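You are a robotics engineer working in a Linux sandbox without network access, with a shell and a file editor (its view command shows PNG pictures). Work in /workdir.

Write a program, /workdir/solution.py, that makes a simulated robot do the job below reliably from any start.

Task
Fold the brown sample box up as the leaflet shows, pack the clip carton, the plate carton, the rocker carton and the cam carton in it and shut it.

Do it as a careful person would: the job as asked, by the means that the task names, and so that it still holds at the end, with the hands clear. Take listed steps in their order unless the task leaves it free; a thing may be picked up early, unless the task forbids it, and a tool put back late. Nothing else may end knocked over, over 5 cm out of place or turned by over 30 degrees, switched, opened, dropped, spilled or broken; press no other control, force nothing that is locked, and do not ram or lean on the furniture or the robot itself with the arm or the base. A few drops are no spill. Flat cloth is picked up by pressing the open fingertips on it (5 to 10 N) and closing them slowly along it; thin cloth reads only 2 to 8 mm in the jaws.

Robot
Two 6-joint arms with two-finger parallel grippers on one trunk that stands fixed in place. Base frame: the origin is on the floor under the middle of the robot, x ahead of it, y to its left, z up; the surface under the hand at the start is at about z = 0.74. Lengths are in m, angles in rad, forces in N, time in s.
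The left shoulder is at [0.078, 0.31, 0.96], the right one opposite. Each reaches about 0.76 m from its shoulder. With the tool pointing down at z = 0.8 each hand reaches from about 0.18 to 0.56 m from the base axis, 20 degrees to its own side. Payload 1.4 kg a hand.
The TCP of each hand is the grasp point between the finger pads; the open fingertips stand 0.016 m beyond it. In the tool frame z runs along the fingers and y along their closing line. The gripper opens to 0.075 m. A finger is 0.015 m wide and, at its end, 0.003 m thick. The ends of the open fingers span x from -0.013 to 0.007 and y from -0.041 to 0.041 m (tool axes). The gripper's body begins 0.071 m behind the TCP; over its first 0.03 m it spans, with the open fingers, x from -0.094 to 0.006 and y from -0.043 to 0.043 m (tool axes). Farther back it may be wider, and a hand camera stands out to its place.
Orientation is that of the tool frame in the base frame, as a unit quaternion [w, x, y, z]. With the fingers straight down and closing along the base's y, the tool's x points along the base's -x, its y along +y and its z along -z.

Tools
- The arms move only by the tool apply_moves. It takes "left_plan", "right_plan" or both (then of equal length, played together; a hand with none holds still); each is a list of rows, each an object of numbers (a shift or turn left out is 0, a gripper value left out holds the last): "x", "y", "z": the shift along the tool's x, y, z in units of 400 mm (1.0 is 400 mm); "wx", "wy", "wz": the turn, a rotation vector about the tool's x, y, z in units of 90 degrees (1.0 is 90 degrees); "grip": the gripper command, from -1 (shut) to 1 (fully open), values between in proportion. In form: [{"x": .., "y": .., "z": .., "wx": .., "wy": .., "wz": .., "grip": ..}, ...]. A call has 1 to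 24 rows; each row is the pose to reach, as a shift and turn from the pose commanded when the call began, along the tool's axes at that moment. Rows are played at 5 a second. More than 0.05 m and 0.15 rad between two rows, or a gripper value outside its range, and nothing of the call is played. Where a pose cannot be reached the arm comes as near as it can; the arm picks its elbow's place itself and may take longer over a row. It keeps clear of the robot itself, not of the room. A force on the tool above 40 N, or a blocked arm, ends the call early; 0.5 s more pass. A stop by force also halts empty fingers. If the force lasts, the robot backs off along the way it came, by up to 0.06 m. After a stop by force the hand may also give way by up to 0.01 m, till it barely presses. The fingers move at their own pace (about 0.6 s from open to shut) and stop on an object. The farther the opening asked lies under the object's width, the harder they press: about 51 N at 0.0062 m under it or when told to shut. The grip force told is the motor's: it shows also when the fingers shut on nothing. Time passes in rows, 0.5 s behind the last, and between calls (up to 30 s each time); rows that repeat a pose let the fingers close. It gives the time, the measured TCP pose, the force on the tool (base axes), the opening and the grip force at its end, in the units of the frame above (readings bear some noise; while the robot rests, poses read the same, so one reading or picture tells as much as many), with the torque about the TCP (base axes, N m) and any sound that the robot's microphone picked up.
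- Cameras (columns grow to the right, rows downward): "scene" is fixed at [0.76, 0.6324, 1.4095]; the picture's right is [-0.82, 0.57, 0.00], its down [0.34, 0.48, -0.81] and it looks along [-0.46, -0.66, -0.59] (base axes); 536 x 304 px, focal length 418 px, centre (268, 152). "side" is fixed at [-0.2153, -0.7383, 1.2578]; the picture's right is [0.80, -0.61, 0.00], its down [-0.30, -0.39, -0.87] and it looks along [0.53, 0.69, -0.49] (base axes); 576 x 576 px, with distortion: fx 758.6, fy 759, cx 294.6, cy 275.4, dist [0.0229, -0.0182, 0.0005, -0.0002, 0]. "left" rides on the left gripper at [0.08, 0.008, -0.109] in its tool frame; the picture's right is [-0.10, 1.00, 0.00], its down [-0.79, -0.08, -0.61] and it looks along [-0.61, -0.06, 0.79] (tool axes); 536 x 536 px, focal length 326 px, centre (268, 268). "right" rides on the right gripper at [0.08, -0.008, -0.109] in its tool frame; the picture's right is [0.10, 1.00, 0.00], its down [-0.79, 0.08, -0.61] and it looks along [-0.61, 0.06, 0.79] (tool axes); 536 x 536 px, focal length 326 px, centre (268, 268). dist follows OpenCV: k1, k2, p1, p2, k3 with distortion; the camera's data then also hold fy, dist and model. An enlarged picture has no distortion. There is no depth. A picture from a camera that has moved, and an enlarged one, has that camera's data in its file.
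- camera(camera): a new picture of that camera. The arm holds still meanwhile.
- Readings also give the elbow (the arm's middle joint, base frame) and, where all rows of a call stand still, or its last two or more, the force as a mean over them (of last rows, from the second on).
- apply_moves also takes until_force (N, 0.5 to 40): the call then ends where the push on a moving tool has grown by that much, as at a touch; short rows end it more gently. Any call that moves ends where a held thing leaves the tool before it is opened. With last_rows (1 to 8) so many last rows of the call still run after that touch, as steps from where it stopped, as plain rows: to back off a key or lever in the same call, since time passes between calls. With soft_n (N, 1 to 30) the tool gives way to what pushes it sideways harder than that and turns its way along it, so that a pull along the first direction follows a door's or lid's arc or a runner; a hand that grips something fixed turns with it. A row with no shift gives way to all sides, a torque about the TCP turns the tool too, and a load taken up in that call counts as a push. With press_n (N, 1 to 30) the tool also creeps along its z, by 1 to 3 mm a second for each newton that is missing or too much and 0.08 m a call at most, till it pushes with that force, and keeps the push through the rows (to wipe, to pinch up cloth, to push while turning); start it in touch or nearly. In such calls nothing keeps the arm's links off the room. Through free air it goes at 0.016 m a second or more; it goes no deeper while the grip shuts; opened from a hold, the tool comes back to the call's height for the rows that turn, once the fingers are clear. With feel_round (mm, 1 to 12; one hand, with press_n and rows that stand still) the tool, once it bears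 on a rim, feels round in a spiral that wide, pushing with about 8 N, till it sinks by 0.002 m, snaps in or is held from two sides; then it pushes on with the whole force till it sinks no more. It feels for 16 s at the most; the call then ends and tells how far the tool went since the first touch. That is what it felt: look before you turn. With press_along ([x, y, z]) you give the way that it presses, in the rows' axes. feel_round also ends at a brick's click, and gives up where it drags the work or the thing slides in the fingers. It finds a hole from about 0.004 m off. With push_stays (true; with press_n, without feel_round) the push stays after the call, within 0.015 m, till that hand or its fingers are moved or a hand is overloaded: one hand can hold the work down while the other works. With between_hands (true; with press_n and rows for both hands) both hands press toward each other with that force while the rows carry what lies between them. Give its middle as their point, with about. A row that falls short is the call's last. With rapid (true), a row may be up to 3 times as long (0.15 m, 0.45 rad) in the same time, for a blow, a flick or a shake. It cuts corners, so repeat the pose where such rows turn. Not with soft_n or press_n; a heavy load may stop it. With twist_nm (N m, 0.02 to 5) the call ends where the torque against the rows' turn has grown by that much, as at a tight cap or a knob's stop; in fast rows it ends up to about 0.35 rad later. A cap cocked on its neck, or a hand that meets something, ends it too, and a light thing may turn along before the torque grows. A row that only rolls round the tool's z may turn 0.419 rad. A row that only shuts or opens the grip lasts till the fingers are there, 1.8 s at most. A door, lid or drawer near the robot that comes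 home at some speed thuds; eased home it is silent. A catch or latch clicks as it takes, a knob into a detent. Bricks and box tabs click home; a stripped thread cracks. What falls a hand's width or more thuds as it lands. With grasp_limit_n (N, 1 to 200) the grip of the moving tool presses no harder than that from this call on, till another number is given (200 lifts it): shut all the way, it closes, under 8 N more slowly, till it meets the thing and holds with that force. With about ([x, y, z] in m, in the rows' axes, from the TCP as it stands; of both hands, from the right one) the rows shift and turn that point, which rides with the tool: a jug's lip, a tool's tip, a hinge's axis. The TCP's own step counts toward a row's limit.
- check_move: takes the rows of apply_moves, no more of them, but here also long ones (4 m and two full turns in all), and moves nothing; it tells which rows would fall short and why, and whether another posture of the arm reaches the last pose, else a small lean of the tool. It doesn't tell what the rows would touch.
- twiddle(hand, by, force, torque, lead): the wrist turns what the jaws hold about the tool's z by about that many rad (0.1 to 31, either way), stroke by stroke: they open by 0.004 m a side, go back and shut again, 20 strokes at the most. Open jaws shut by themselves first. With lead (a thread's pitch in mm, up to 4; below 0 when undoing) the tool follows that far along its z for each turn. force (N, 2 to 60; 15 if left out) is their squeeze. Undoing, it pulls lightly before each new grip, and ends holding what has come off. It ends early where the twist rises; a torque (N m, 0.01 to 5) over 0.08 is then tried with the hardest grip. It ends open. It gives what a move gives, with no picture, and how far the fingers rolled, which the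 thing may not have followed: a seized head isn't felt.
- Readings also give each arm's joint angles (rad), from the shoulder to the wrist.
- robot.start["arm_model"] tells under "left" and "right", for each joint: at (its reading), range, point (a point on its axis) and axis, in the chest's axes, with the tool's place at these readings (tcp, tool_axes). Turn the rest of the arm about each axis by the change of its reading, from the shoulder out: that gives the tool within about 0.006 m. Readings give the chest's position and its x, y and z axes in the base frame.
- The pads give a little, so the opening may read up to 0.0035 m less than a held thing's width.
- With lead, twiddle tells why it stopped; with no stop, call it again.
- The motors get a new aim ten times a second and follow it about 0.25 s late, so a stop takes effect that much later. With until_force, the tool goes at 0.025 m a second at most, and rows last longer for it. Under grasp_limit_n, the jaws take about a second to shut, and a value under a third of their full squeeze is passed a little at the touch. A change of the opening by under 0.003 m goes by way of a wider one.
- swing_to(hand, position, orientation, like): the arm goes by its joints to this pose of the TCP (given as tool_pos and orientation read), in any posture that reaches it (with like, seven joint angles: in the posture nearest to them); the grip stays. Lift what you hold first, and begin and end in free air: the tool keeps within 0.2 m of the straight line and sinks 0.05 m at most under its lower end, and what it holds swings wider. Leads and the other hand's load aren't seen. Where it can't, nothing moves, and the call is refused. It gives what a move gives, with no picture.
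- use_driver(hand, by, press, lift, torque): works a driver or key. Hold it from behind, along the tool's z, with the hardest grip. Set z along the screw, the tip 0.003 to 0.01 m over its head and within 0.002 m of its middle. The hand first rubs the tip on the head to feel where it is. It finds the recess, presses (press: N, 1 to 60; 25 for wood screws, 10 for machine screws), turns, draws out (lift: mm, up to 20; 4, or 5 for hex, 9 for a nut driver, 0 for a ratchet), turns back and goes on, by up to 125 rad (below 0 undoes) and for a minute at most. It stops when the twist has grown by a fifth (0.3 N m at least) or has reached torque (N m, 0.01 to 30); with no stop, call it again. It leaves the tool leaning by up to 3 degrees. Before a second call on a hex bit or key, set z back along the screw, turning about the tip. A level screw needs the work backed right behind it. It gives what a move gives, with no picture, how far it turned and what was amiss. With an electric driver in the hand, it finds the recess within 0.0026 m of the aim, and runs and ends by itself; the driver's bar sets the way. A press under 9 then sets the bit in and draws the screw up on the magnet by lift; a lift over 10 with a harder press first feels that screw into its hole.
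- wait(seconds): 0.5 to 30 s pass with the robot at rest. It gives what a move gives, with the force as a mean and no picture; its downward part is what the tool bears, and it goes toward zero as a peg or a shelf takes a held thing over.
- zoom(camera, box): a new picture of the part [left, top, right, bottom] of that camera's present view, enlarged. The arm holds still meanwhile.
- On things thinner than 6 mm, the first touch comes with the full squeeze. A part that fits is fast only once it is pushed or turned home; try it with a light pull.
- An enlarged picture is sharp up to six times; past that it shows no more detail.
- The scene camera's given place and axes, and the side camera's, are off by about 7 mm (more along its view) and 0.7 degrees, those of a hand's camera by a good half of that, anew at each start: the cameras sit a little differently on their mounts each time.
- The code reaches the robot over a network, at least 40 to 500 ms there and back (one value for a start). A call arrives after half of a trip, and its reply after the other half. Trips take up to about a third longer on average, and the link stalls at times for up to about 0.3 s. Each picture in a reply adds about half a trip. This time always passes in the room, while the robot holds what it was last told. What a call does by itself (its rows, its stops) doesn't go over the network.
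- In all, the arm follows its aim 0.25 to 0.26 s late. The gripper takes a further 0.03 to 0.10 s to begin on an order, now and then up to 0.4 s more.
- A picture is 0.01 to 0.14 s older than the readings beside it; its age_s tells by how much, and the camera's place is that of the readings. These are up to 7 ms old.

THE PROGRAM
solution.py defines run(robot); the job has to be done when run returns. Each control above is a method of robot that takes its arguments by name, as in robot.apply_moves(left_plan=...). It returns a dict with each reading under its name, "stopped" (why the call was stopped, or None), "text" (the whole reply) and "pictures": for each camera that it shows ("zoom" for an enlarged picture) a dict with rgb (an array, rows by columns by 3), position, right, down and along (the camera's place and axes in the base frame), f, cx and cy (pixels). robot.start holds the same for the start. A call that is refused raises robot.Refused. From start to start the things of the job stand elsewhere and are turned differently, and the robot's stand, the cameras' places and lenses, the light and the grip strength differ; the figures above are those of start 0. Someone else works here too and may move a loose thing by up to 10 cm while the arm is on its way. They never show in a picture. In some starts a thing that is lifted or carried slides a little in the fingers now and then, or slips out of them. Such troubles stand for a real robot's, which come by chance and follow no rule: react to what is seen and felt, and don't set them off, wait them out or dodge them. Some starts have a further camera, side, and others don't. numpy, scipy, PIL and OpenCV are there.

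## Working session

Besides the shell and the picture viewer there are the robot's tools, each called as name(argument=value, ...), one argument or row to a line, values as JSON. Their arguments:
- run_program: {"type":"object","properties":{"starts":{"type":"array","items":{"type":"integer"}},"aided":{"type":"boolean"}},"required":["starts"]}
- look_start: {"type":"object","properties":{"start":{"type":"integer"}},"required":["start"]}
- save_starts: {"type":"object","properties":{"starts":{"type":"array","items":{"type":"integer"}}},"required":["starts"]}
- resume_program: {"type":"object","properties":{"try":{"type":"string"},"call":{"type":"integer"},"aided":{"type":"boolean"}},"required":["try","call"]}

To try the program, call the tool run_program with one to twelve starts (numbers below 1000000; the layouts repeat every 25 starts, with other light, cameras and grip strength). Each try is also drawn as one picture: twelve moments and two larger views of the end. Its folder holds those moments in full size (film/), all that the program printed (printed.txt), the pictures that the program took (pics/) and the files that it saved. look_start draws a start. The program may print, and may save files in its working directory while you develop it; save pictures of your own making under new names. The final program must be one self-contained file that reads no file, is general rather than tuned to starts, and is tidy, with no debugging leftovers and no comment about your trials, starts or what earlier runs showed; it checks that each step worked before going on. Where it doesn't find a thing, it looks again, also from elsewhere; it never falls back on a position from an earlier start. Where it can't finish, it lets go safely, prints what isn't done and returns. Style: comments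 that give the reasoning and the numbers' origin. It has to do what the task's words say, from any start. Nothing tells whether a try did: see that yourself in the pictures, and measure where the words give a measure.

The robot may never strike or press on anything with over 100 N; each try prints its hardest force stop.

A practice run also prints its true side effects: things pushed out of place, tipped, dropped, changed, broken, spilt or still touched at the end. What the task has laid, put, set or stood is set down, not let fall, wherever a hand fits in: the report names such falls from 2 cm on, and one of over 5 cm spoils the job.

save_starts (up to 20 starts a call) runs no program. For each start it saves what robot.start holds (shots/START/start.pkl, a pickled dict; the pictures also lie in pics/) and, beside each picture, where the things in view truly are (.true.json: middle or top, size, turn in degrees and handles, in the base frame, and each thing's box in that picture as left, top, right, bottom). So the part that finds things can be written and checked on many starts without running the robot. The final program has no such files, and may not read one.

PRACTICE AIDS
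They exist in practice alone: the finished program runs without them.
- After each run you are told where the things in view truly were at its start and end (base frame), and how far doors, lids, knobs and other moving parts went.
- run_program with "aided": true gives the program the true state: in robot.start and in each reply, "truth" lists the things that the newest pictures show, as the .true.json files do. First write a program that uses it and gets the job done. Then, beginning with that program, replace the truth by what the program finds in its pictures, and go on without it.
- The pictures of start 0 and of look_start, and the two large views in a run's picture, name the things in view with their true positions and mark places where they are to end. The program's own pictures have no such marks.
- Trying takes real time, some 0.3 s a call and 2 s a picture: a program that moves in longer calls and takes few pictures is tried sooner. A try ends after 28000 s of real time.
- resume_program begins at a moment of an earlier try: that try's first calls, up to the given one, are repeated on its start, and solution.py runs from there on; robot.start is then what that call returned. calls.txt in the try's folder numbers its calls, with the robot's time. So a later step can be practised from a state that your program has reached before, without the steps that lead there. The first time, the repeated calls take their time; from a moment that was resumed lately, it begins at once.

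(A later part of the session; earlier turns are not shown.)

```bash
cd /workdir && wc -l src/*.py && cat ed.py && cat mk.sh
```

```text
   123 src/00_head.py
   112 src/10_kin.py
   131 src/20_box.py
   209 src/30_rig.py
   207 src/40_plan.py
   648 src/50_steps.py
   371 src/60_sight.py
   153 src/62_track.py
   244 src/65_scene.py
   498 src/70_job.py
  2696 total
"""small edit helpers"""
def sub(p,a,b):
    p='/workdir/src/'+p if '/' not in p else p; s=open(p).read(); assert s.count(a)==1,(p,s.count(a),a[:70]); open(p,'w').write(s.replace(a,b))
def span(p,a,z,b):
    """replace from a up to (not including) z; z=None: to the end"""
    p='/workdir/src/'+p if '/' not in p else p; s=open(p).read(); assert s.count(a)==1,(p,s.count(a),a[:70]); i=s.index(a); j=len(s) if z is None else s.index(z,i+1); open(p,'w').write(s[:i]+b+s[j:])
#!/bin/bash
cat "$@" > /workdir/solution.py && python3 -m py_compile /workdir/solution.py
```

```bash
cd /workdir && cat src/50_steps.py | head -420
```

```text
# ---------------------------------------------------------------- the folding steps

def stays(bent):
    """Where a crease comes to rest after it was bent so far: it gives back 24 degrees and a good quarter of the rest."""
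    return max(0.0, 0.73 * (bent - 24))


def jaw_axes(out, sense, tilt, lean):
    """Tool axes for jaws that close across a crease. out leads from the inner finger to the outer one; tilt
    raises the outer finger; lean turns the hand about the closing line, toward its camera."""
    y, z = sense * (out * cos(tilt) + Z * sin(tilt)), out * sin(tilt) - Z * cos(tilt)
    return np.array([np.cross(y, z), y, z]).T @ rot(-Y * lean * DEG)


class Step:
    """A piece of work on the box: its folds before, those that change, the ways to do it and the help it needs."""

    moves = np.eye(4)[None]  # where the step takes its keys along to, in the box frame
    keeps_off = BEHIND_FINGERS  # the balls that must not meet the box
    final = True  # whether it is to take its panel all the way
    sprung = {}  # where the card springs back to if it doesn't catch

    def __init__(self, name, folds, result, choice, helps=()):
        self.name, self.folds, self.result, self.choice, self.helps = name, dict(folds), result, choice, helps

    def ways(self, *styles):
        return Choice([self.way(*style)._replace(style=style) for style in itertools.product(*styles)])


class Pinch(Step):
    """Bend a panel at the blank's rim with one hand.

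    The inner fingertip pins the blank behind the crease while the outer one presses on the panel's edge.
    Tilting the hand about the inner tip then lifts the edge by friction. From a panel that already stands
    high enough, shutting the jaws goes on to fold it over. A flat panel takes three pinches.
    """

    PRESS = 22  # N; with less the inner tip slides

    def __init__(self, folds, name):
        panel, angle, crease = PANELS[name], max(0, folds[name]), PANELS[name].crease
        if name == "inner wall":
            angle, crease = angle + folds["wall top"], PANELS["wall top"].crease
        self.out, self.length, self.angle = panel.out, panel.edge - crease, angle
        self.middle = panel.out * crease + (-205 * Y if "wing" in name else 0)
        self.rise = self.length * sin(angle)
        self.inset = min(31 if angle < 10 else 52, FULL_GAP - 5 - self.length * cos(angle))
        self.tilt = 30 if angle > 10 or self.length > 40 else 27
        # From a lower start the edge meets the rubber pad too squarely to slide along it.
        self.folding = angle > 29 and name != "inner wall"
        self.bent = self.tilt + self.span(self.tilt)[0]
        self.final = name == "inner wall" or self.folding and (self.inset >= 42 or "flap" in name)
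        if self.folding:
            # A short inset leaves the fingertip no lever. At 135 degrees a side's ears run into the blank.
            # The flap has to stay springy, since only its push on the inner wall keeps the lid shut.
            self.bent = 105 if "flap" in name else 125 if self.inset < 42 else 152 if "side" in name else 178
        ways = self.ways((1, -1), (0, 8, 16))
        result = {name: min(stays(135) if "side" in name else 90, stays(self.bent))}
        super().__init__(name, folds, {"wall top": 16} if name == "inner wall" else result, ways)

    def span(self, tilt):
        """The angle between panel and closing line, and the opening, while the edge sticks to the finger."""
        steep = math.asin(min(0.9, (self.rise + self.inset * sin(tilt)) / self.length)) / DEG
        steep = max(steep, self.angle)
        return steep, self.length * cos(steep) + self.inset * cos(tilt)

    def way(self, sense, lean):
        def at(tilt, gap, press=0, grip=None, pull=0, share=0, height=CARD):
            tip = np.array([7 if lean else 0, -sense * gap / 2, TIP])
            return key(jaw_axes(self.out, sense, tilt, lean), tip, self.middle - self.inset * self.out + height * Z,
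                       gap, grip, -press * Z - pull * self.out, tip + share * sense * gap * Y)

        # At a flat panel the outer tip goes down onto the table, a card's thickness lower, and bears some of the press.
        low, share = (-2.3, 0.12) if self.angle < 10 else (0, 0)
        first, last = self.span(0)[1], self.span(self.tilt)[1]
        # The jaws squeeze by being told to shut farther. A steep panel would give way to that, and the inner tip be wrenched along.
        farther = 20 if self.angle < 55 else 4
        phases = {
            "above": [at(low, FULL_GAP, height=70)],
            "near": [at(low, FULL_GAP, height=max(15, self.rise + 10))],
            "press": [at(low, FULL_GAP), at(low, FULL_GAP, 6, share=share), at(low, FULL_GAP, self.PRESS, share=share)],
            "grip": [at(low, gap, self.PRESS, share=share) for gap in np.arange(70, first, -5)]
            + [at(low, first, self.PRESS, first - farther / 2, 3, share)] * 3,
            "lift": [at(tilt, self.span(tilt)[1], self.PRESS, self.span(tilt)[1] - farther, 5 - 5 * tilt / self.tilt)
                     for tilt in np.linspace(low + 5, self.tilt, 6)],
        }
        if self.folding:
            # Once the panel lies flat on the outer finger, that finger's tip goes round the crease with it.
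            def beyond(angle, pull):
                radius = self.inset * sin(self.tilt)
                ahead, up = self.inset + radius * cos(angle), radius * sin(angle)
                gap = math.hypot(ahead, up)
                return at(math.atan2(up, ahead) / DEG, gap, self.PRESS, gap - 2, pull, -0.3 * cos(angle))

            shutting = np.linspace(last - 15, self.inset * cos(self.tilt), 4)
            fold = [at(self.tilt, gap, self.PRESS, gap - 3, 5) for gap in shutting]
            fold += [beyond(angle, 6 * sin(angle)) for angle in np.linspace(90 + self.tilt, self.bent, 5)]
            phases["fold"] = fold + fold[-1:] * 7 + [at(self.tilt, gap, self.PRESS) for gap in (last - 10, last, last + 5)]
        phases["open"] = [at(self.tilt, FULL_GAP, self.PRESS / 2)]
        phases["leave"] = [at(self.tilt, FULL_GAP, height=15), at(10, FULL_GAP, height=75)]
        return Way(phases, lean * 4e-4)

    def run(self, hands):
        hands.go("near")
        hands.go("press", 5)
        # A flat edge needs a hard squeeze to stick to the finger; later on that would only shift the blank.
        hands.go("grip", 40, grasp_limit_n=18 if self.angle < 10 else 9)
        hands.go("lift", 40)
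        if self.folding:
            hands.go("fold", 40, grasp_limit_n=20)
        hands.go("open", 6)
        hands.go("leave")


@functools.lru_cache
def holds(ear):
    """Ways to grip an ear's side at its other end and to press it on the table."""
    away, across, ways = -PANELS[ear].out, PANELS[PANELS[ear].parent].out, []
    for sense, lean in itertools.product((1, -1), (-15, 0, 15, 28, 40)):
        R = rot(np.cross(Z, across) * Ear.SIDE_LEAN * DEG) @ facing(bearing(sense * away), lean, bearing(away))
        fingers = (finger_points(R, 3, 22) - (0, 0, TIP)) @ R.T
        place = (64 - (fingers @ away).max()) * away + (HALF_BASE + 2.5) * across + 25 * Z
        wide, shut = (key(R, (0, 0, TIP), place, *jaws) for jaws in ((40,), (3, 0, -8 * Z)))
        ways.append(Way({"above": [raised(wide, 60)], "down": [shut]}, abs(lean) * 1e-4))
    return Choice(ways)


class Ear(Step):
    """Sweep an ear round with the shut fingers. The other hand holds the side, which is limp and would only tip."""

    SIDE_LEAN = 6  # degrees outward, which keeps the ear's lower edge off the blank
    HEIGHT = 18  # of the fingertips

    def __init__(self, folds, name):
        panel = PANELS[name]
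        self.along, self.across = panel.out, PANELS[panel.parent].out
        self.corner = (HALF_BASE + 3) * self.across + panel.crease * self.along
        self.radius, self.first = panel.edge - panel.crease - 18, min(folds[name], 80) - 22
        # A back ear has to rest quite square, or the back wall jams under it; for that it is laid flat on its side.
        # A front ear that rests beyond square would be in the inner wall's way.
        self.last = 172 if "back" in name else 150
        ways = self.ways(range(0, 360, 45), [(0, 0), *itertools.product((20, 35), range(0, 360, 45))])
        result = {name: 92 if "back" in name else 85, panel.parent: folds[panel.parent]}
        super().__init__(name, folds, result, ways, [Help(holds(name), None, [folds], BEHIND_FINGERS)])

    def ray(self, angle):
        return self.along * cos(angle) - self.across * sin(angle)

    def way(self, camera_side, leaning):
        R = facing(camera_side, *leaning)
        tip, points = lowest_corner(R, 4), finger_points(R, 4, WALL + 3 - self.HEIGHT)

        def at(angle, push=0):
            ahead = self.ray(angle + 90)
            touch = foremost(points, ahead @ R)
            place = self.corner + self.radius * self.ray(angle) - CARD / 2 * ahead + (self.HEIGHT + (touch - tip) @ R[2]) * Z
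            return key(R, touch, place, 4, force=push * ahead)

        sweep = [at(angle, 1.5) for angle in np.linspace(self.first + 22, self.last, 11)]
        # Fingers that pass close to the ear's crease catch on the side's end.
        clear = min(np.hypot(*(apply(k.T, points * MM) / MM - self.corner).T[:2]).min() for k in sweep[2:8])
        return Way({
            "above": [raised(at(self.first), 60)],
            "down": [at(self.first)],
            "sweep": sweep + [at(self.last, 2.5)] * 4,
            "leave": [at(140), at(115), raised(at(100), 60)],
        }, leaning[0] * 2e-4 + abs(heading(camera_side) @ self.across) * 0.003 + max(0, 22 - clear) * 1e-3)

    def run(self, hands):
        hands.go("down", 15)
        hands.go("sweep", 6)
        hands.go("leave", 15)


class Roll(Step):
    """Raise the front wall, roll the inner wall over the ears and press it home, while the other hand pins the base.

    The shut fingers get under the inner wall's lifted edge and take it up. Then the jaws open, the
    inner tip pushing the inner wall down while the outer one backs the front wall, and shut on both.
    """

    REACH = 36  # mm from the inner wall's crease to the fingertip; with less, the wall top would bend instead
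    sprung = {"front wall": 50, "wall top": 38, "inner wall": 68}

    def __init__(self, folds):
        self.wall, self.bent = folds["front wall"], folds["wall top"] + folds["inner wall"]
        self.fresh = self.wall < 30 or self.bent < 80  # else it has been rolled before, and did not lock
        # N outward: a front wall that is pushed past square wedges the sides and the ears under the inner wall.
        self.pull = 1.5 if self.fresh else -3
        ways = self.ways((1, -1), (5, 15, 28), (48, 20, -35))
        result = {name: 90 for name in PANELS if "front" in name or "side" in name or name in self.sprung}
        styles = itertools.product((-130, -110, -90, -70, -50, 50, 70, 90, 110, 130), range(-45, 46, 15), (-62, 62))
        seats = [self.seating(*style) for style in styles]
        shapes = [folds] + [{**FLAT, "front wall": 92, "wall top": top} for top in (30, 60, 90)]
        helps = [Help(pins(((0, -30, CARD), (0, -15, CARD)), 18), None, shapes), Help(Choice(seats), ["held"], [FLAT])]
        super().__init__("front wall", {**folds, **dict.fromkeys(self.sprung, 0)}, result, ways, helps)

    @staticmethod
    def seating(camera_side, lean, x):
        """A way to press on the wall's top. The fingertips' long side lies across it, so that they can't miss it,
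        and dips by 10 degrees toward the inner wall, so that this takes the force."""
        R = facing(camera_side, lean, 0)
        dip = 10 * DEG - math.atan(R[2, 0] / R[1, 0])
        return pressing(rot(X * dip) @ R, (0, 0, TIP), (x, HALF_BASE - 5, WALL + 4), 30, abs(lean) * 2e-4 + abs(dip) * 0.01)

    def way(self, sense, lean, aside):
        def at(ahead, height, tilt, gap=3, force=(0, 0), grip=None):
            return key(jaw_axes(Y, sense, tilt, lean), (7, -sense * gap / 2, TIP), (-sense * aside, HALF_BASE + ahead, height),
                       gap, grip, (0, *force))

        def beneath(wall, bent, reach):
            """Place and tilt of the fingertip whose back bears the inner wall; wall and wall top measure 52 mm.

            It starts out tilted by 44 degrees, since steeper fingers lock on the table when they are pushed along it.
            """
            ahead, height, _ = 52 * heading(wall) + reach * heading(wall + bent) + 3 * heading(wall + bent - 90)
            return ahead, max(height + CARD / 2, 6), np.interp(wall, (25, 55), (-44, -35))

        def rising(wall, bent, reach, gap, push=2.5):
            """The inner wall gives by 18 degrees under the push; the fingertip trails, so it aims well inside the edge."""
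            ahead, height, tilt = beneath(wall, max(bent, self.bent + min(18, wall - self.wall)), reach)
            return at(ahead, height, tilt, gap, push * unit((-height, ahead)))

        def rolled(angle, press, short=0):
            """The inner tip on the inner wall, which points so far below the level; the outer tip stays put."""
            ahead, height = -4 - self.REACH * cos(angle) - 4 * sin(angle), 54 - (self.REACH + 4) * sin(angle)
            gap = math.hypot(2 - ahead, height - 20)
            return at(ahead, height, math.atan2(20 - height, max(2 - ahead, 25)) / DEG, gap, (self.pull * cos(angle), -press), gap - short)

        if self.fresh:
            # An inner wall that is bent much farther than the front wall is limp, and has to be pushed near its crease.
            reach = np.interp(self.bent - self.wall, (22, 32), (22, 5))
            start = beneath(self.wall - 12, self.bent, reach + 8)
            down = at(max(beneath(self.wall, self.bent, WALL)[0] + 14, start[0]), *start[1:])
            # The jaws open wide early, so that the outer tip comes at the front wall from outside and not from above.
            raising = [at(*start)] + [rising(wall, 0, reach, np.interp(wall, (25, 65), (3, FULL_GAP)))
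                                      for wall in np.linspace(self.wall, 82, 10)]
            over = [rising(87, 58, reach + 5, FULL_GAP, 3), rising(87, 76, reach + 12, reach + 40, 3), at(-36, 58, -35, 50, (0, -4))]
        else:
            # The inner wall is now too limp to lift by, so the outer tip stands the wall up.
            down, raising = at(-20, 64, -35, FULL_GAP), [at(-45, 70, -35, FULL_GAP, (-2.5, 0)), at(-59, 77, -35, FULL_GAP, (-5, 0))]
            over = [at(-34, 66, -40, 48, (-5, 0))] * 6 + [at(-29, 50, -35, 39, (-4, -2))] * 2
        return Way({
            "above": [raised(down, 65)],
            "down": [down],
            "raise": raising,
            "over": over,
            "tuck": [at(-35, 54, -30, 50, (self.pull, -4)), *[at(-38, 42, -30, 50, (self.pull, -5))] * 2],
            "close": [rolled(30, 6), rolled(40, 7)],
            "push": [rolled(50, 8, 3), rolled(60, 8, 4), rolled(60, 8, 4)],
            "shut": [rolled(75, 8, 6), rolled(90, 8, 10), rolled(90, 8, 12), rolled(90, 8, 12)],
            "held": [at(-8.5, 22, 3, 10, (0, -4), 0)] * 2,
            "eased": [at(-13.5, 22, 3, 15)] * 5,
            "open": [at(-40, 22, 0, FULL_GAP)],
            "leave": [at(-40, 50, 0, FULL_GAP), at(-20, 100, 0, FULL_GAP)],
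        }, abs(lean - 15) * 2e-4)

    def run(self, hands):
        hands.go("down", grasp_limit_n=25)
        hands.go("raise", 10)
        hands.go("over", 8)
        hands.expect_at("over", 18)
        for _ in range(3 * self.fresh):
            hands.go("tuck", 5)
            hands.expect_at("tuck", 23)
            hands.go("close", 4, grasp_limit_n=10)
            if hands.miss("close")[2] < 13:
                break
            self.pull += 1
            hands.revise()
        for _ in range(3):
            hands.go("push", 4, grasp_limit_n=25)
            hands.go("shut", 4, grasp_limit_n=200)
            if hands.miss("shut")[2] < 12:
                break
        for aside in (0, -3, 3, 0):
            if not hands.clicked:
                self.seat(hands, aside)
        hands.dismiss("open", "leave")
        hands.go("open", 6, grasp_limit_n=25)
        hands.go("leave")

    def seat(self, hands, aside):
        """The tabs only click into their slots under some 35 N from above, and while the jaws squeeze lightly."""
        hands.let_up()
        for squeeze in (25, 9):
            hands.go("held", 4, grasp_limit_n=squeeze)
        hands.expect_gap(6, 22)
        hands.frame = hands.frame @ pose(p=(hands.miss("held")[1] + aside) * MM * Y)  # the jaws tell where the wall is
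        hands.press(1)
        for force in (12, 18):
            if not hands.clicked:
                hands.bear_down(hands.side, force)
        hands.go("eased", 5)
        if not hands.clicked:
            hands.bear_down(hands.helper, 36)


def lid_point(back, lid, along, inward=0.0):
    """Where a point lies (y, z in mm) that is so far along the lid from its crease and so far off its inner face."""
    total = back + lid
    return np.array([-HALF_BASE - WALL * cos(back) - along * cos(total) + inward * sin(total),
                     CARD / 2 + WALL * sin(back) + along * sin(total) + inward * cos(total)])


class LiftLid(Step):
    """Lift the lid by a wing, held so lightly that it swivels between the pads, so that it stays off the table."""

    UP = 68

    def __init__(self, folds):
        self.back = folds["back wall"]
        ways = self.ways((1, -1), (90, -90), (18, 30))
        shapes = [{**folds, "back wall": up} for up in (0, 10, 20, 30, self.UP + 5)]
        helps = [Help(pins(((-30, 15, CARD), (30, 15, CARD)), 18), None, shapes)]
        super().__init__("back wall", folds, {"back wall": 20}, ways, helps)

    def way(self, wing, camera_side, lean):
        def at(angle, gap, pull=0):
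            R = facing(camera_side, lean * angle / self.UP, 90)
            return key(R, (0, 0, 8), (wing * 72.3, *lid_point(angle, 0, 95, 22)), gap, gap if gap > 3 else 0,
                       pull * (Z * cos(angle) + Y * sin(angle)))

        return Way({
            "above": [raised(at(self.back, 45), 60)],
            "down": [at(self.back, 45)],
            "grip": [at(self.back, 3)] * 3,
            "lift": [at(angle, 3, 2) for angle in np.linspace(self.back + 5, self.UP, 9)] + [at(self.UP, 3, 2)] * 10,
            "lower": [at(angle, 3) for angle in np.linspace(self.UP - 8, 25, 4)],
            "open": [at(25, 45)],
            "leave": [raised(at(25, 45), 55)],
        }, lean * 2e-4)

    def run(self, hands):
        hands.go("down")
        hands.go("grip", 6, grasp_limit_n=10)
        hands.go("lift")
        hands.go("lower")
        hands.go("open", 10)
        hands.go("leave")


class Shut(Step):
    """Stand the back wall up and lay the lid over, its wings inside the sides and its flap inside the inner wall.

    The flap stands out too far to go in by itself. So while the rear fingertip takes the lid down, the front one
    pushes the flap back, and no farther than need be: only its spring against the inner wall keeps the lid shut.
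    """

    sprung = {"back wall": 52, "lid": 54, "lid flap": 45}
    HALF_SHUT = {"back wall": 90, "lid": 54}

    def __init__(self, folds):
        self.back, self.lid, self.flap = folds["back wall"], folds["lid"], folds["lid flap"]
        self.along, self.push = 109, 3.0  # mm from the lid's crease to the rear fingertip, and N on the flap
        # From the flap's crease to the front fingertip, which slides up a flat flap; the rest goes in ahead of it.
        self.reach = 22 + 0.6 * np.clip(56 - self.flap, 0, 15)
        # The light box would slide and tip, so the other hand holds it down: first by a side's top edge, with
        # the fingertips' long side across it so that they can't miss it, and then by an end of the front wall.
        styles = itertools.product((-25, 0, 25), (0, 180), (25, 34, 43, 55), (-HALF_BASE, HALF_BASE), (35, 50))
        rim = [pressing(facing(turn + flip, lean, turn + 90), lowest_corner(facing(flip, lean, 90), 4), (x, y, WALL + 1.5), 13, y * 1e-4)
               for turn, flip, lean, x, y in styles]
        ends = []
        for end, camera_side, lean, aside in itertools.product((-1, 1), range(0, 360, 15), (20, 32, 42, 54), (0, 30, 60, 90)):
            R = facing(camera_side, lean, 90 - end * aside)
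            toward_flap = ((lowest_corner(R, 4) - finger_points(R, 4, 15)) @ R[0] * end).max()
            ends.append(pressing(R, lowest_corner(R, 4), (end * 67, HALF_BASE - 3, WALL + 3), 20, toward_flap * 1e-3 + abs(R[2, 0]) * 0.01))
        shapes = [{**folds, **self.HALF_SHUT}]
        helps = [Help(Choice(rim), ("above", "down", "raise", "wings"), shapes, BEHIND_FINGERS),
                 Help(Choice(ends), ("lower", "catch", "curl", "tuck", "enter"), shapes, BEHIND_FINGERS)]
        result = {"lid": 90, "back wall": 90, "lid flap": 85}
        super().__init__("lid", {**folds, **result}, result, self.ways((1, -1), (5, 20, 30), (-40, -20)), helps)

    def way(self, sense, lean, under):
        def cage(back, lid, push, depth=25, off=2, gap=60):
            """The lid's end with its flap loosely between the jaws, its edge on the rear finger's pad."""
            total = back + lid
            R = jaw_axes(-Y, sense, np.clip(total - 105, under, 0), lean)
            return key(R, (0, sense * (gap / 2 - off), TIP - depth), (0, *lid_point(back, lid, LID)), gap,
                       force=push * (Y * sin(total) + Z * cos(total)))

        def on_top(lid, press, pull=0, tilt=0, gap=FULL_GAP, along=self.along):
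            """The rear fingertip on the lid. Under a pull the back wall leans until the wings meet the ears."""
            leaning = 6 * (pull > 0)
            return key(jaw_axes(-Y, sense, tilt, lean), (7, sense * gap / 2, TIP), (0, *lid_point(90 - leaning, lid + leaning, along, -2)),
                       gap, force=-press * Z - pull * Y)

        def roof(lid, flap, press=1.8, pull=0, along=self.along):
            """The front fingertip on the flap, too."""
            ahead = LID - along + self.reach * cos(flap) + 2 * sin(flap)
            inward = 2 + self.reach * sin(flap) - 2 * cos(flap)
            return on_top(lid, press, pull, math.atan2(inward, ahead) / DEG + lid - 90, math.hypot(ahead, inward), along)

        def behind(back, push, off=0):
            """The shut fingers on the lid, close to its crease."""
            return key(jaw_axes(-Y, sense, -45, lean), (7, 0, TIP), (0, *lid_point(back, self.lid, 12, -4 - off)), 4,
                       force=push * (Y * sin(back + 25) + Z * cos(back + 25)))

        # The wings only get past the back ears while the back wall is pushed quite upright.
        if self.lid < 25:
            above = raised(cage(self.back, self.lid, 0, -45, 15, FULL_GAP), 25)
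            down = [cage(self.back, self.lid, 0, depth, 15, FULL_GAP) for depth in (-25, 25)]
            raising = [cage(angle, self.lid, 1.3) for angle in np.linspace(self.back, 90, 9)]
            raising += [cage(90, 10, 1.8), cage(90, 18, 1.8, gap=66), on_top(24, 1, -1.8, along=114)]
            wings = [on_top(lid, 2.4 * sin(lid), -0.8 - 1.4 * cos(lid)) for lid in (30, 38, 46, 54, 60)]
        else:
            # A lid that has sprung open again is bent already. Pushed at its end, it would come down too early.
            above, down = raised(behind(self.back, 0, 35), 45), [behind(self.back, 0, 12)]
            raising = [behind(angle, push) for angle, push in np.linspace((self.back, 1), (90, 3.5), 6)]
            wings = [on_top(60, press, -0.9 * press, -40, gap, along)
                     for press, gap, along in np.linspace((3.5, 4, 25), (2, FULL_GAP, 109), 6)]
        slid = self.along - 8  # the rear tip slides back as the flap gives
        return Way({
            "above": [above],
            "down": down,
            "raise": raising,
            "wings": wings,
            "lower": [on_top(66, 2, -0.5, -15)],
            "catch": [roof(66, flap) for flap in np.linspace(self.flap - 15, 72, 4)],
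            "curl": [roof(66, 94, 2.5, self.push, slid)] * 3,
```

```bash
cd /workdir && sed -n 420,648p src/50_steps.py
```

```text
            "curl": [roof(66, 94, 2.5, self.push, slid)] * 3,
            "tuck": [roof(lid, 94, 3.3, self.push, slid) for lid in (70, 75, 80, 80, 80)],
            "enter": [roof(81, 86, 3.5, 0.5, slid), on_top(83, 3.5, 0.1, 5, 59, slid), on_top(84, 3.5, 0.1, -8, 68, slid)],
            # The front tip lands on the wall's top, which keeps the lid from being pushed in too deep.
            "home": [on_top(90, 5, 0, -2, 56, slid)] * 5,
            "leave": [on_top(90, 0, 0, -2, 56, slid), raised(on_top(90, 0, along=70), 90), raised(on_top(90, 0, along=30), 160)],
        }, lean * 2e-4 + (under + 40) * 3e-4)

    def run(self, hands):
        hands.expect_at("down", 22, helping=True)
        hands.go("down", 15)
        hands.go("raise", 15)
        hands.go("wings", 6, grasp_limit_n=15)
        hands.expect_at("wings", 18)
        self.along += hands.miss("wings") @ (0, sin(60), cos(60))
        hands.revise()
        hands.go("lower", 6)
        hands.mover.scene.folds.update(self.HALF_SHUT)
        hands.press(1)
        hands.expect_at("down", 28, helping=True)
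        hands.go("catch", 6)
        self.insist(hands, "curl", lambda ahead, high: ahead > 3)
        self.insist(hands, "tuck", lambda ahead, high: ahead > -4 and high > 5)
        hands.go("enter", 6)
        hands.dismiss("home", "leave")
        hands.go("home", 6)
        hands.go("leave")

    def insist(self, hands, phase, is_short):
        """Push ever harder on the flap for as long as the hand stops short."""
        for _ in range(5):
            hands.go(phase, 6)
            if not is_short(*hands.miss(phase)[1:]):
                break
            self.push += 1
            hands.revise()


# ---------------------------------------------------------------- moving things

class Carry(Step):
    """Take a carton from one pose to another, both in the box frame."""

    def __init__(self, folds, name, source, target):
        self.source, self.target = source, target
        super().__init__(name, folds, {}, self.ways((0, 90, 180, 270), (0, 180), (-45, -15, 0, 15, 30, 45)))

    def way(self, turn, flip, lean):
        width = CARTON[0 if turn % 180 else 1]

        def at(carton, yaw, gap, grip=None, press=0):
            return key(carton[:3, :3] @ facing(yaw, lean), (0, 0, TIP - 6), apply(carton, 11 * MM * Z) / MM, gap, grip, -press * Z)

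        take, put = at(self.source, turn, width, 0), at(self.target, turn + flip, width, 0)
        wide, loose = at(self.source, turn, width + (12 if lies_inside(self.source) else 20)), at(self.target, turn + flip, width + 7)
        return Way({
            "above": [raised(wide, 70)],
            "down": [wide],
            "grip": [take] * 3,
            "lift": [raised(take, 75)],
            "over": [raised(put, 75)],
            "near": [raised(put, 30)],
            "lower": [raised(put, 8), at(self.target, turn + flip, width, 0, 2)],
            "open": [loose],
            "leave": [raised(loose, 70)],
        }, abs(lean) * 2e-4 + (0.015 if turn % 180 else 0))

    def run(self, hands):
        self.source = hands.carton
        hands.revise()
        hands.go("above")
        hands.go("down", 15)
        hands.expect_at("down", 11)
        hands.go("grip", 6, grasp_limit_n=25)
        hands.go("lift", 15)
        hands.expect_gap(CARTON[1] - 5)
        try:
            hands.swing("over")
            self.set_down(hands)
        except Setback:
            if hands.rig.arms[hands.side].holds_carton:
                hands.frame = hands.mover.scene.box
                hands.swing("lift")
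                hands.go("grip", 8)
            raise
        hands.go("open")
        hands.go("leave", 15)

    def set_down(self, hands):
        hands.expect_gap(CARTON[1] - 5)
        if lies_inside(self.target):
            view, held = hands.eyes.picture(hands.side), inv(hands.plan.way.phases["grip"][0].T) @ self.source
            hands.frame = pose(p=-slip_of(view, self.name, held)) @ hands.eyes.box_from(view)
        try:
            hands.go("near", 12)
            hands.expect_gap(CARTON[1] - 5)
            hands.make_up_for("near")
            hands.go("lower", 8)
            hands.expect_at("lower", 12)
        except Setback:
            hands.go("over", 15)
            raise


class Nudge(Step):
    """Push a packed carton off a wall. The jaws straddle the wall, so that it guides a finger down into the gap, and open."""

    def __init__(self, folds, name, source, wall):
        self.out, self.thickness = PANELS[wall].out, 10 if wall == "front wall" else CARD
        corners = apply(source, CARTON_CORNERS) / MM
        self.target = pose(p=(PACKING_SPACE[wall] - 10 - (corners @ self.out).max()) * MM * self.out) @ source
        # Pushed toward its outermost corner, a carton that lies askew turns back.
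        spot = np.clip((corners.mean(0) + foremost(corners / 3, self.out) * 3) / 2, -40, 40) * (1 - abs(self.out) - Z)
        self.place = spot + (HALF_BASE + (CARD - self.thickness) / 2) * self.out
        super().__init__(name, folds, {}, self.ways((1, -1), (0, 12, 25, 35)))

    def way(self, sense, lean):
        def at(height, play):
            return key(R, (0, 0, TIP), self.place + height * Z, self.thickness + play)

        R = jaw_axes(self.out, sense, 0, lean)
        fingers = (finger_points(R, 0, WALL - 13) - (0, 0, TIP)) @ R.T + self.place
        into_corner = max(abs(fingers @ np.cross(Z, self.out)).max() - 66, 0)
        return Way({
            "above": [at(95, 24)],
            "down": [at(33, 24)],
            "push": [at(33, 1), at(33, 1), at(13, 1), at(13, 1), at(13, 27), at(13, 27), at(33, 27)],
            "leave": [at(95, 27)],
        }, lean * 1e-4 + into_corner * 1e-3)

    def run(self, hands):
        hands.go("down", 15)
        for _ in range(2):  # a finger that finds no gap at first makes one, by drawing the carton along under its tip
            hands.go("push", 6, grasp_limit_n=8)
        hands.go("leave", 15)


class Drag(Step):
    """Draw a carton that is too far off to be gripped nearer, under the fingertips of the outstretched hand."""

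    keeps_off = ALL_BALLS

    def __init__(self, folds, name, source, spot, box):
        self.source, self.target, self.box = source, pose(source[:3, :3], (*spot[:2], source[2, 3])), box
        self.moves = np.array([np.eye(4), self.target @ inv(source)])
        ways = self.ways(SIDES, (-12, 0, 12), (-105, -85, -65, 65, 85, 105), (30, 41, 55, 60, 64), (7, 5))
        super().__init__(name, folds, {}, ways)

    def way(self, side, aside, camera_side, lean, press):
        home = bearing(apply(inv(self.box), ARM_BASE[side]) - self.source[:3, 3])
        R = facing(home + aside + camera_side, lean, home + aside)
        return pressing(R, lowest_corner(R, 4), self.source[:3, 3] / MM + CARTON[2] * Z, press, lean * 1e-4 + (7 - press) * 0.001, Z)

    def run(self, hands):
        hands.frame = hands.frame @ pose(p=(hands.carton - self.source)[:3, 3])
        hands.drag()


class Slide(Step):
    """Slide the blank over the table under a fingertip of each hand: the pads grip card twice as well as the table does."""

    keeps_off = ALL_BALLS

    def __init__(self, folds, move):
        self.moves = np.array([np.eye(4), move])
        # The arms trail by some millimetres, so only fingertips that are far apart can turn the blank.
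        front, rear = ((145, 100), (-150, -95, -215, -40)) if folds["front wall"] + folds["wall top"] < 8 else ((20, -25), (-150, -215))
        front, rear = (pins(tuple((0, y, CARD) for y in ys), 9) for ys in (front, rear))
        super().__init__("box", folds, {}, front, [Help(rear, None, [folds])])

    def run(self, hands):
        hands.drag()


class Shift(Step):
    """Slide the box over the table, held by a side that stands. A squeeze on the front wall would lift its tabs out."""

    STANDING = 58

    def __init__(self, folds, move):
        self.moves, self.folds = np.array([np.eye(4), move]), folds
        sides = [name for name in ("left side", "right side") if folds[name] > self.STANDING]
        super().__init__("box", folds, {}, self.ways(sides, (-25, 0, 25), (1, -1), (0, 15, 30)))

    def way(self, side, along, sense, lean):
        out, angle = PANELS[side].out, self.folds[side]
        up, opening = (31, 24) if is_locked(self.folds) else (25, 32)  # the inner finger has to miss any cartons
        place = (HALF_BASE + up * cos(angle)) * out + along * Y + (CARD / 2 + up * sin(angle)) * Z
        wide, shut = (key(jaw_axes(out, sense, angle - 90, lean), (0, 0, TIP), place, *gap) for gap in ((opening,), (3, 0)))
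        return Way({"above": [raised(wide, 60)], "down": [wide], "grip": [shut] * 3, "leave": [wide] * 3 + [raised(wide, 60)]},
                   lean * 2e-4)

    def run(self, hands):
        hands.go("down", 15)
        hands.go("grip", 6, grasp_limit_n=25)
        hands.take_along({hands.side: hands.plan.way.phases["grip"][0]})
        hands.go("leave", 10)


def next_fold(folds, slack):
    """The leaflet's next step for a box that is folded so far; None once it is shut.

    slack tells for each panel how many degrees it may stay short, since it has not got further in earlier tries.
    """
    def short(wanted):
        return next((name for name, angle in wanted.items() if folds[name] < angle - slack[name]), None)

    if folds["back wall"] < 12:
        if max(folds[name] for name in PANELS if "ear" in name) < 25 and (name := short({"right side": 77, "left side": 77})):
            return Pinch(folds, name)
        if name := short({"left back ear": 85, "right back ear": 85}):
            return Ear(folds, name)
    if folds["front wall"] < 15:
        if name := short({"left front ear": 74, "right front ear": 74}):
            return Ear(folds, name)
        if folds["front wall"] + folds["wall top"] + folds["inner wall"] < 15 - slack["inner wall"] / 1.5:
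            return Pinch(folds, "inner wall")
    if not is_locked(folds):
        return Roll(folds)
    if folds["back wall"] < 12:
        name = short({"right lid wing": 83, "left lid wing": 83, "lid flap": 57})
        return Pinch(folds, name) if name else LiftLid(folds)
    return None if is_shut(folds) else Shut(folds)


def agenda(folds, slack):
    """All the steps that are left, if each goes as planned."""
    step = next_fold(folds, slack)
    return [step] + agenda({**folds, **step.result}, slack) if step else []
```

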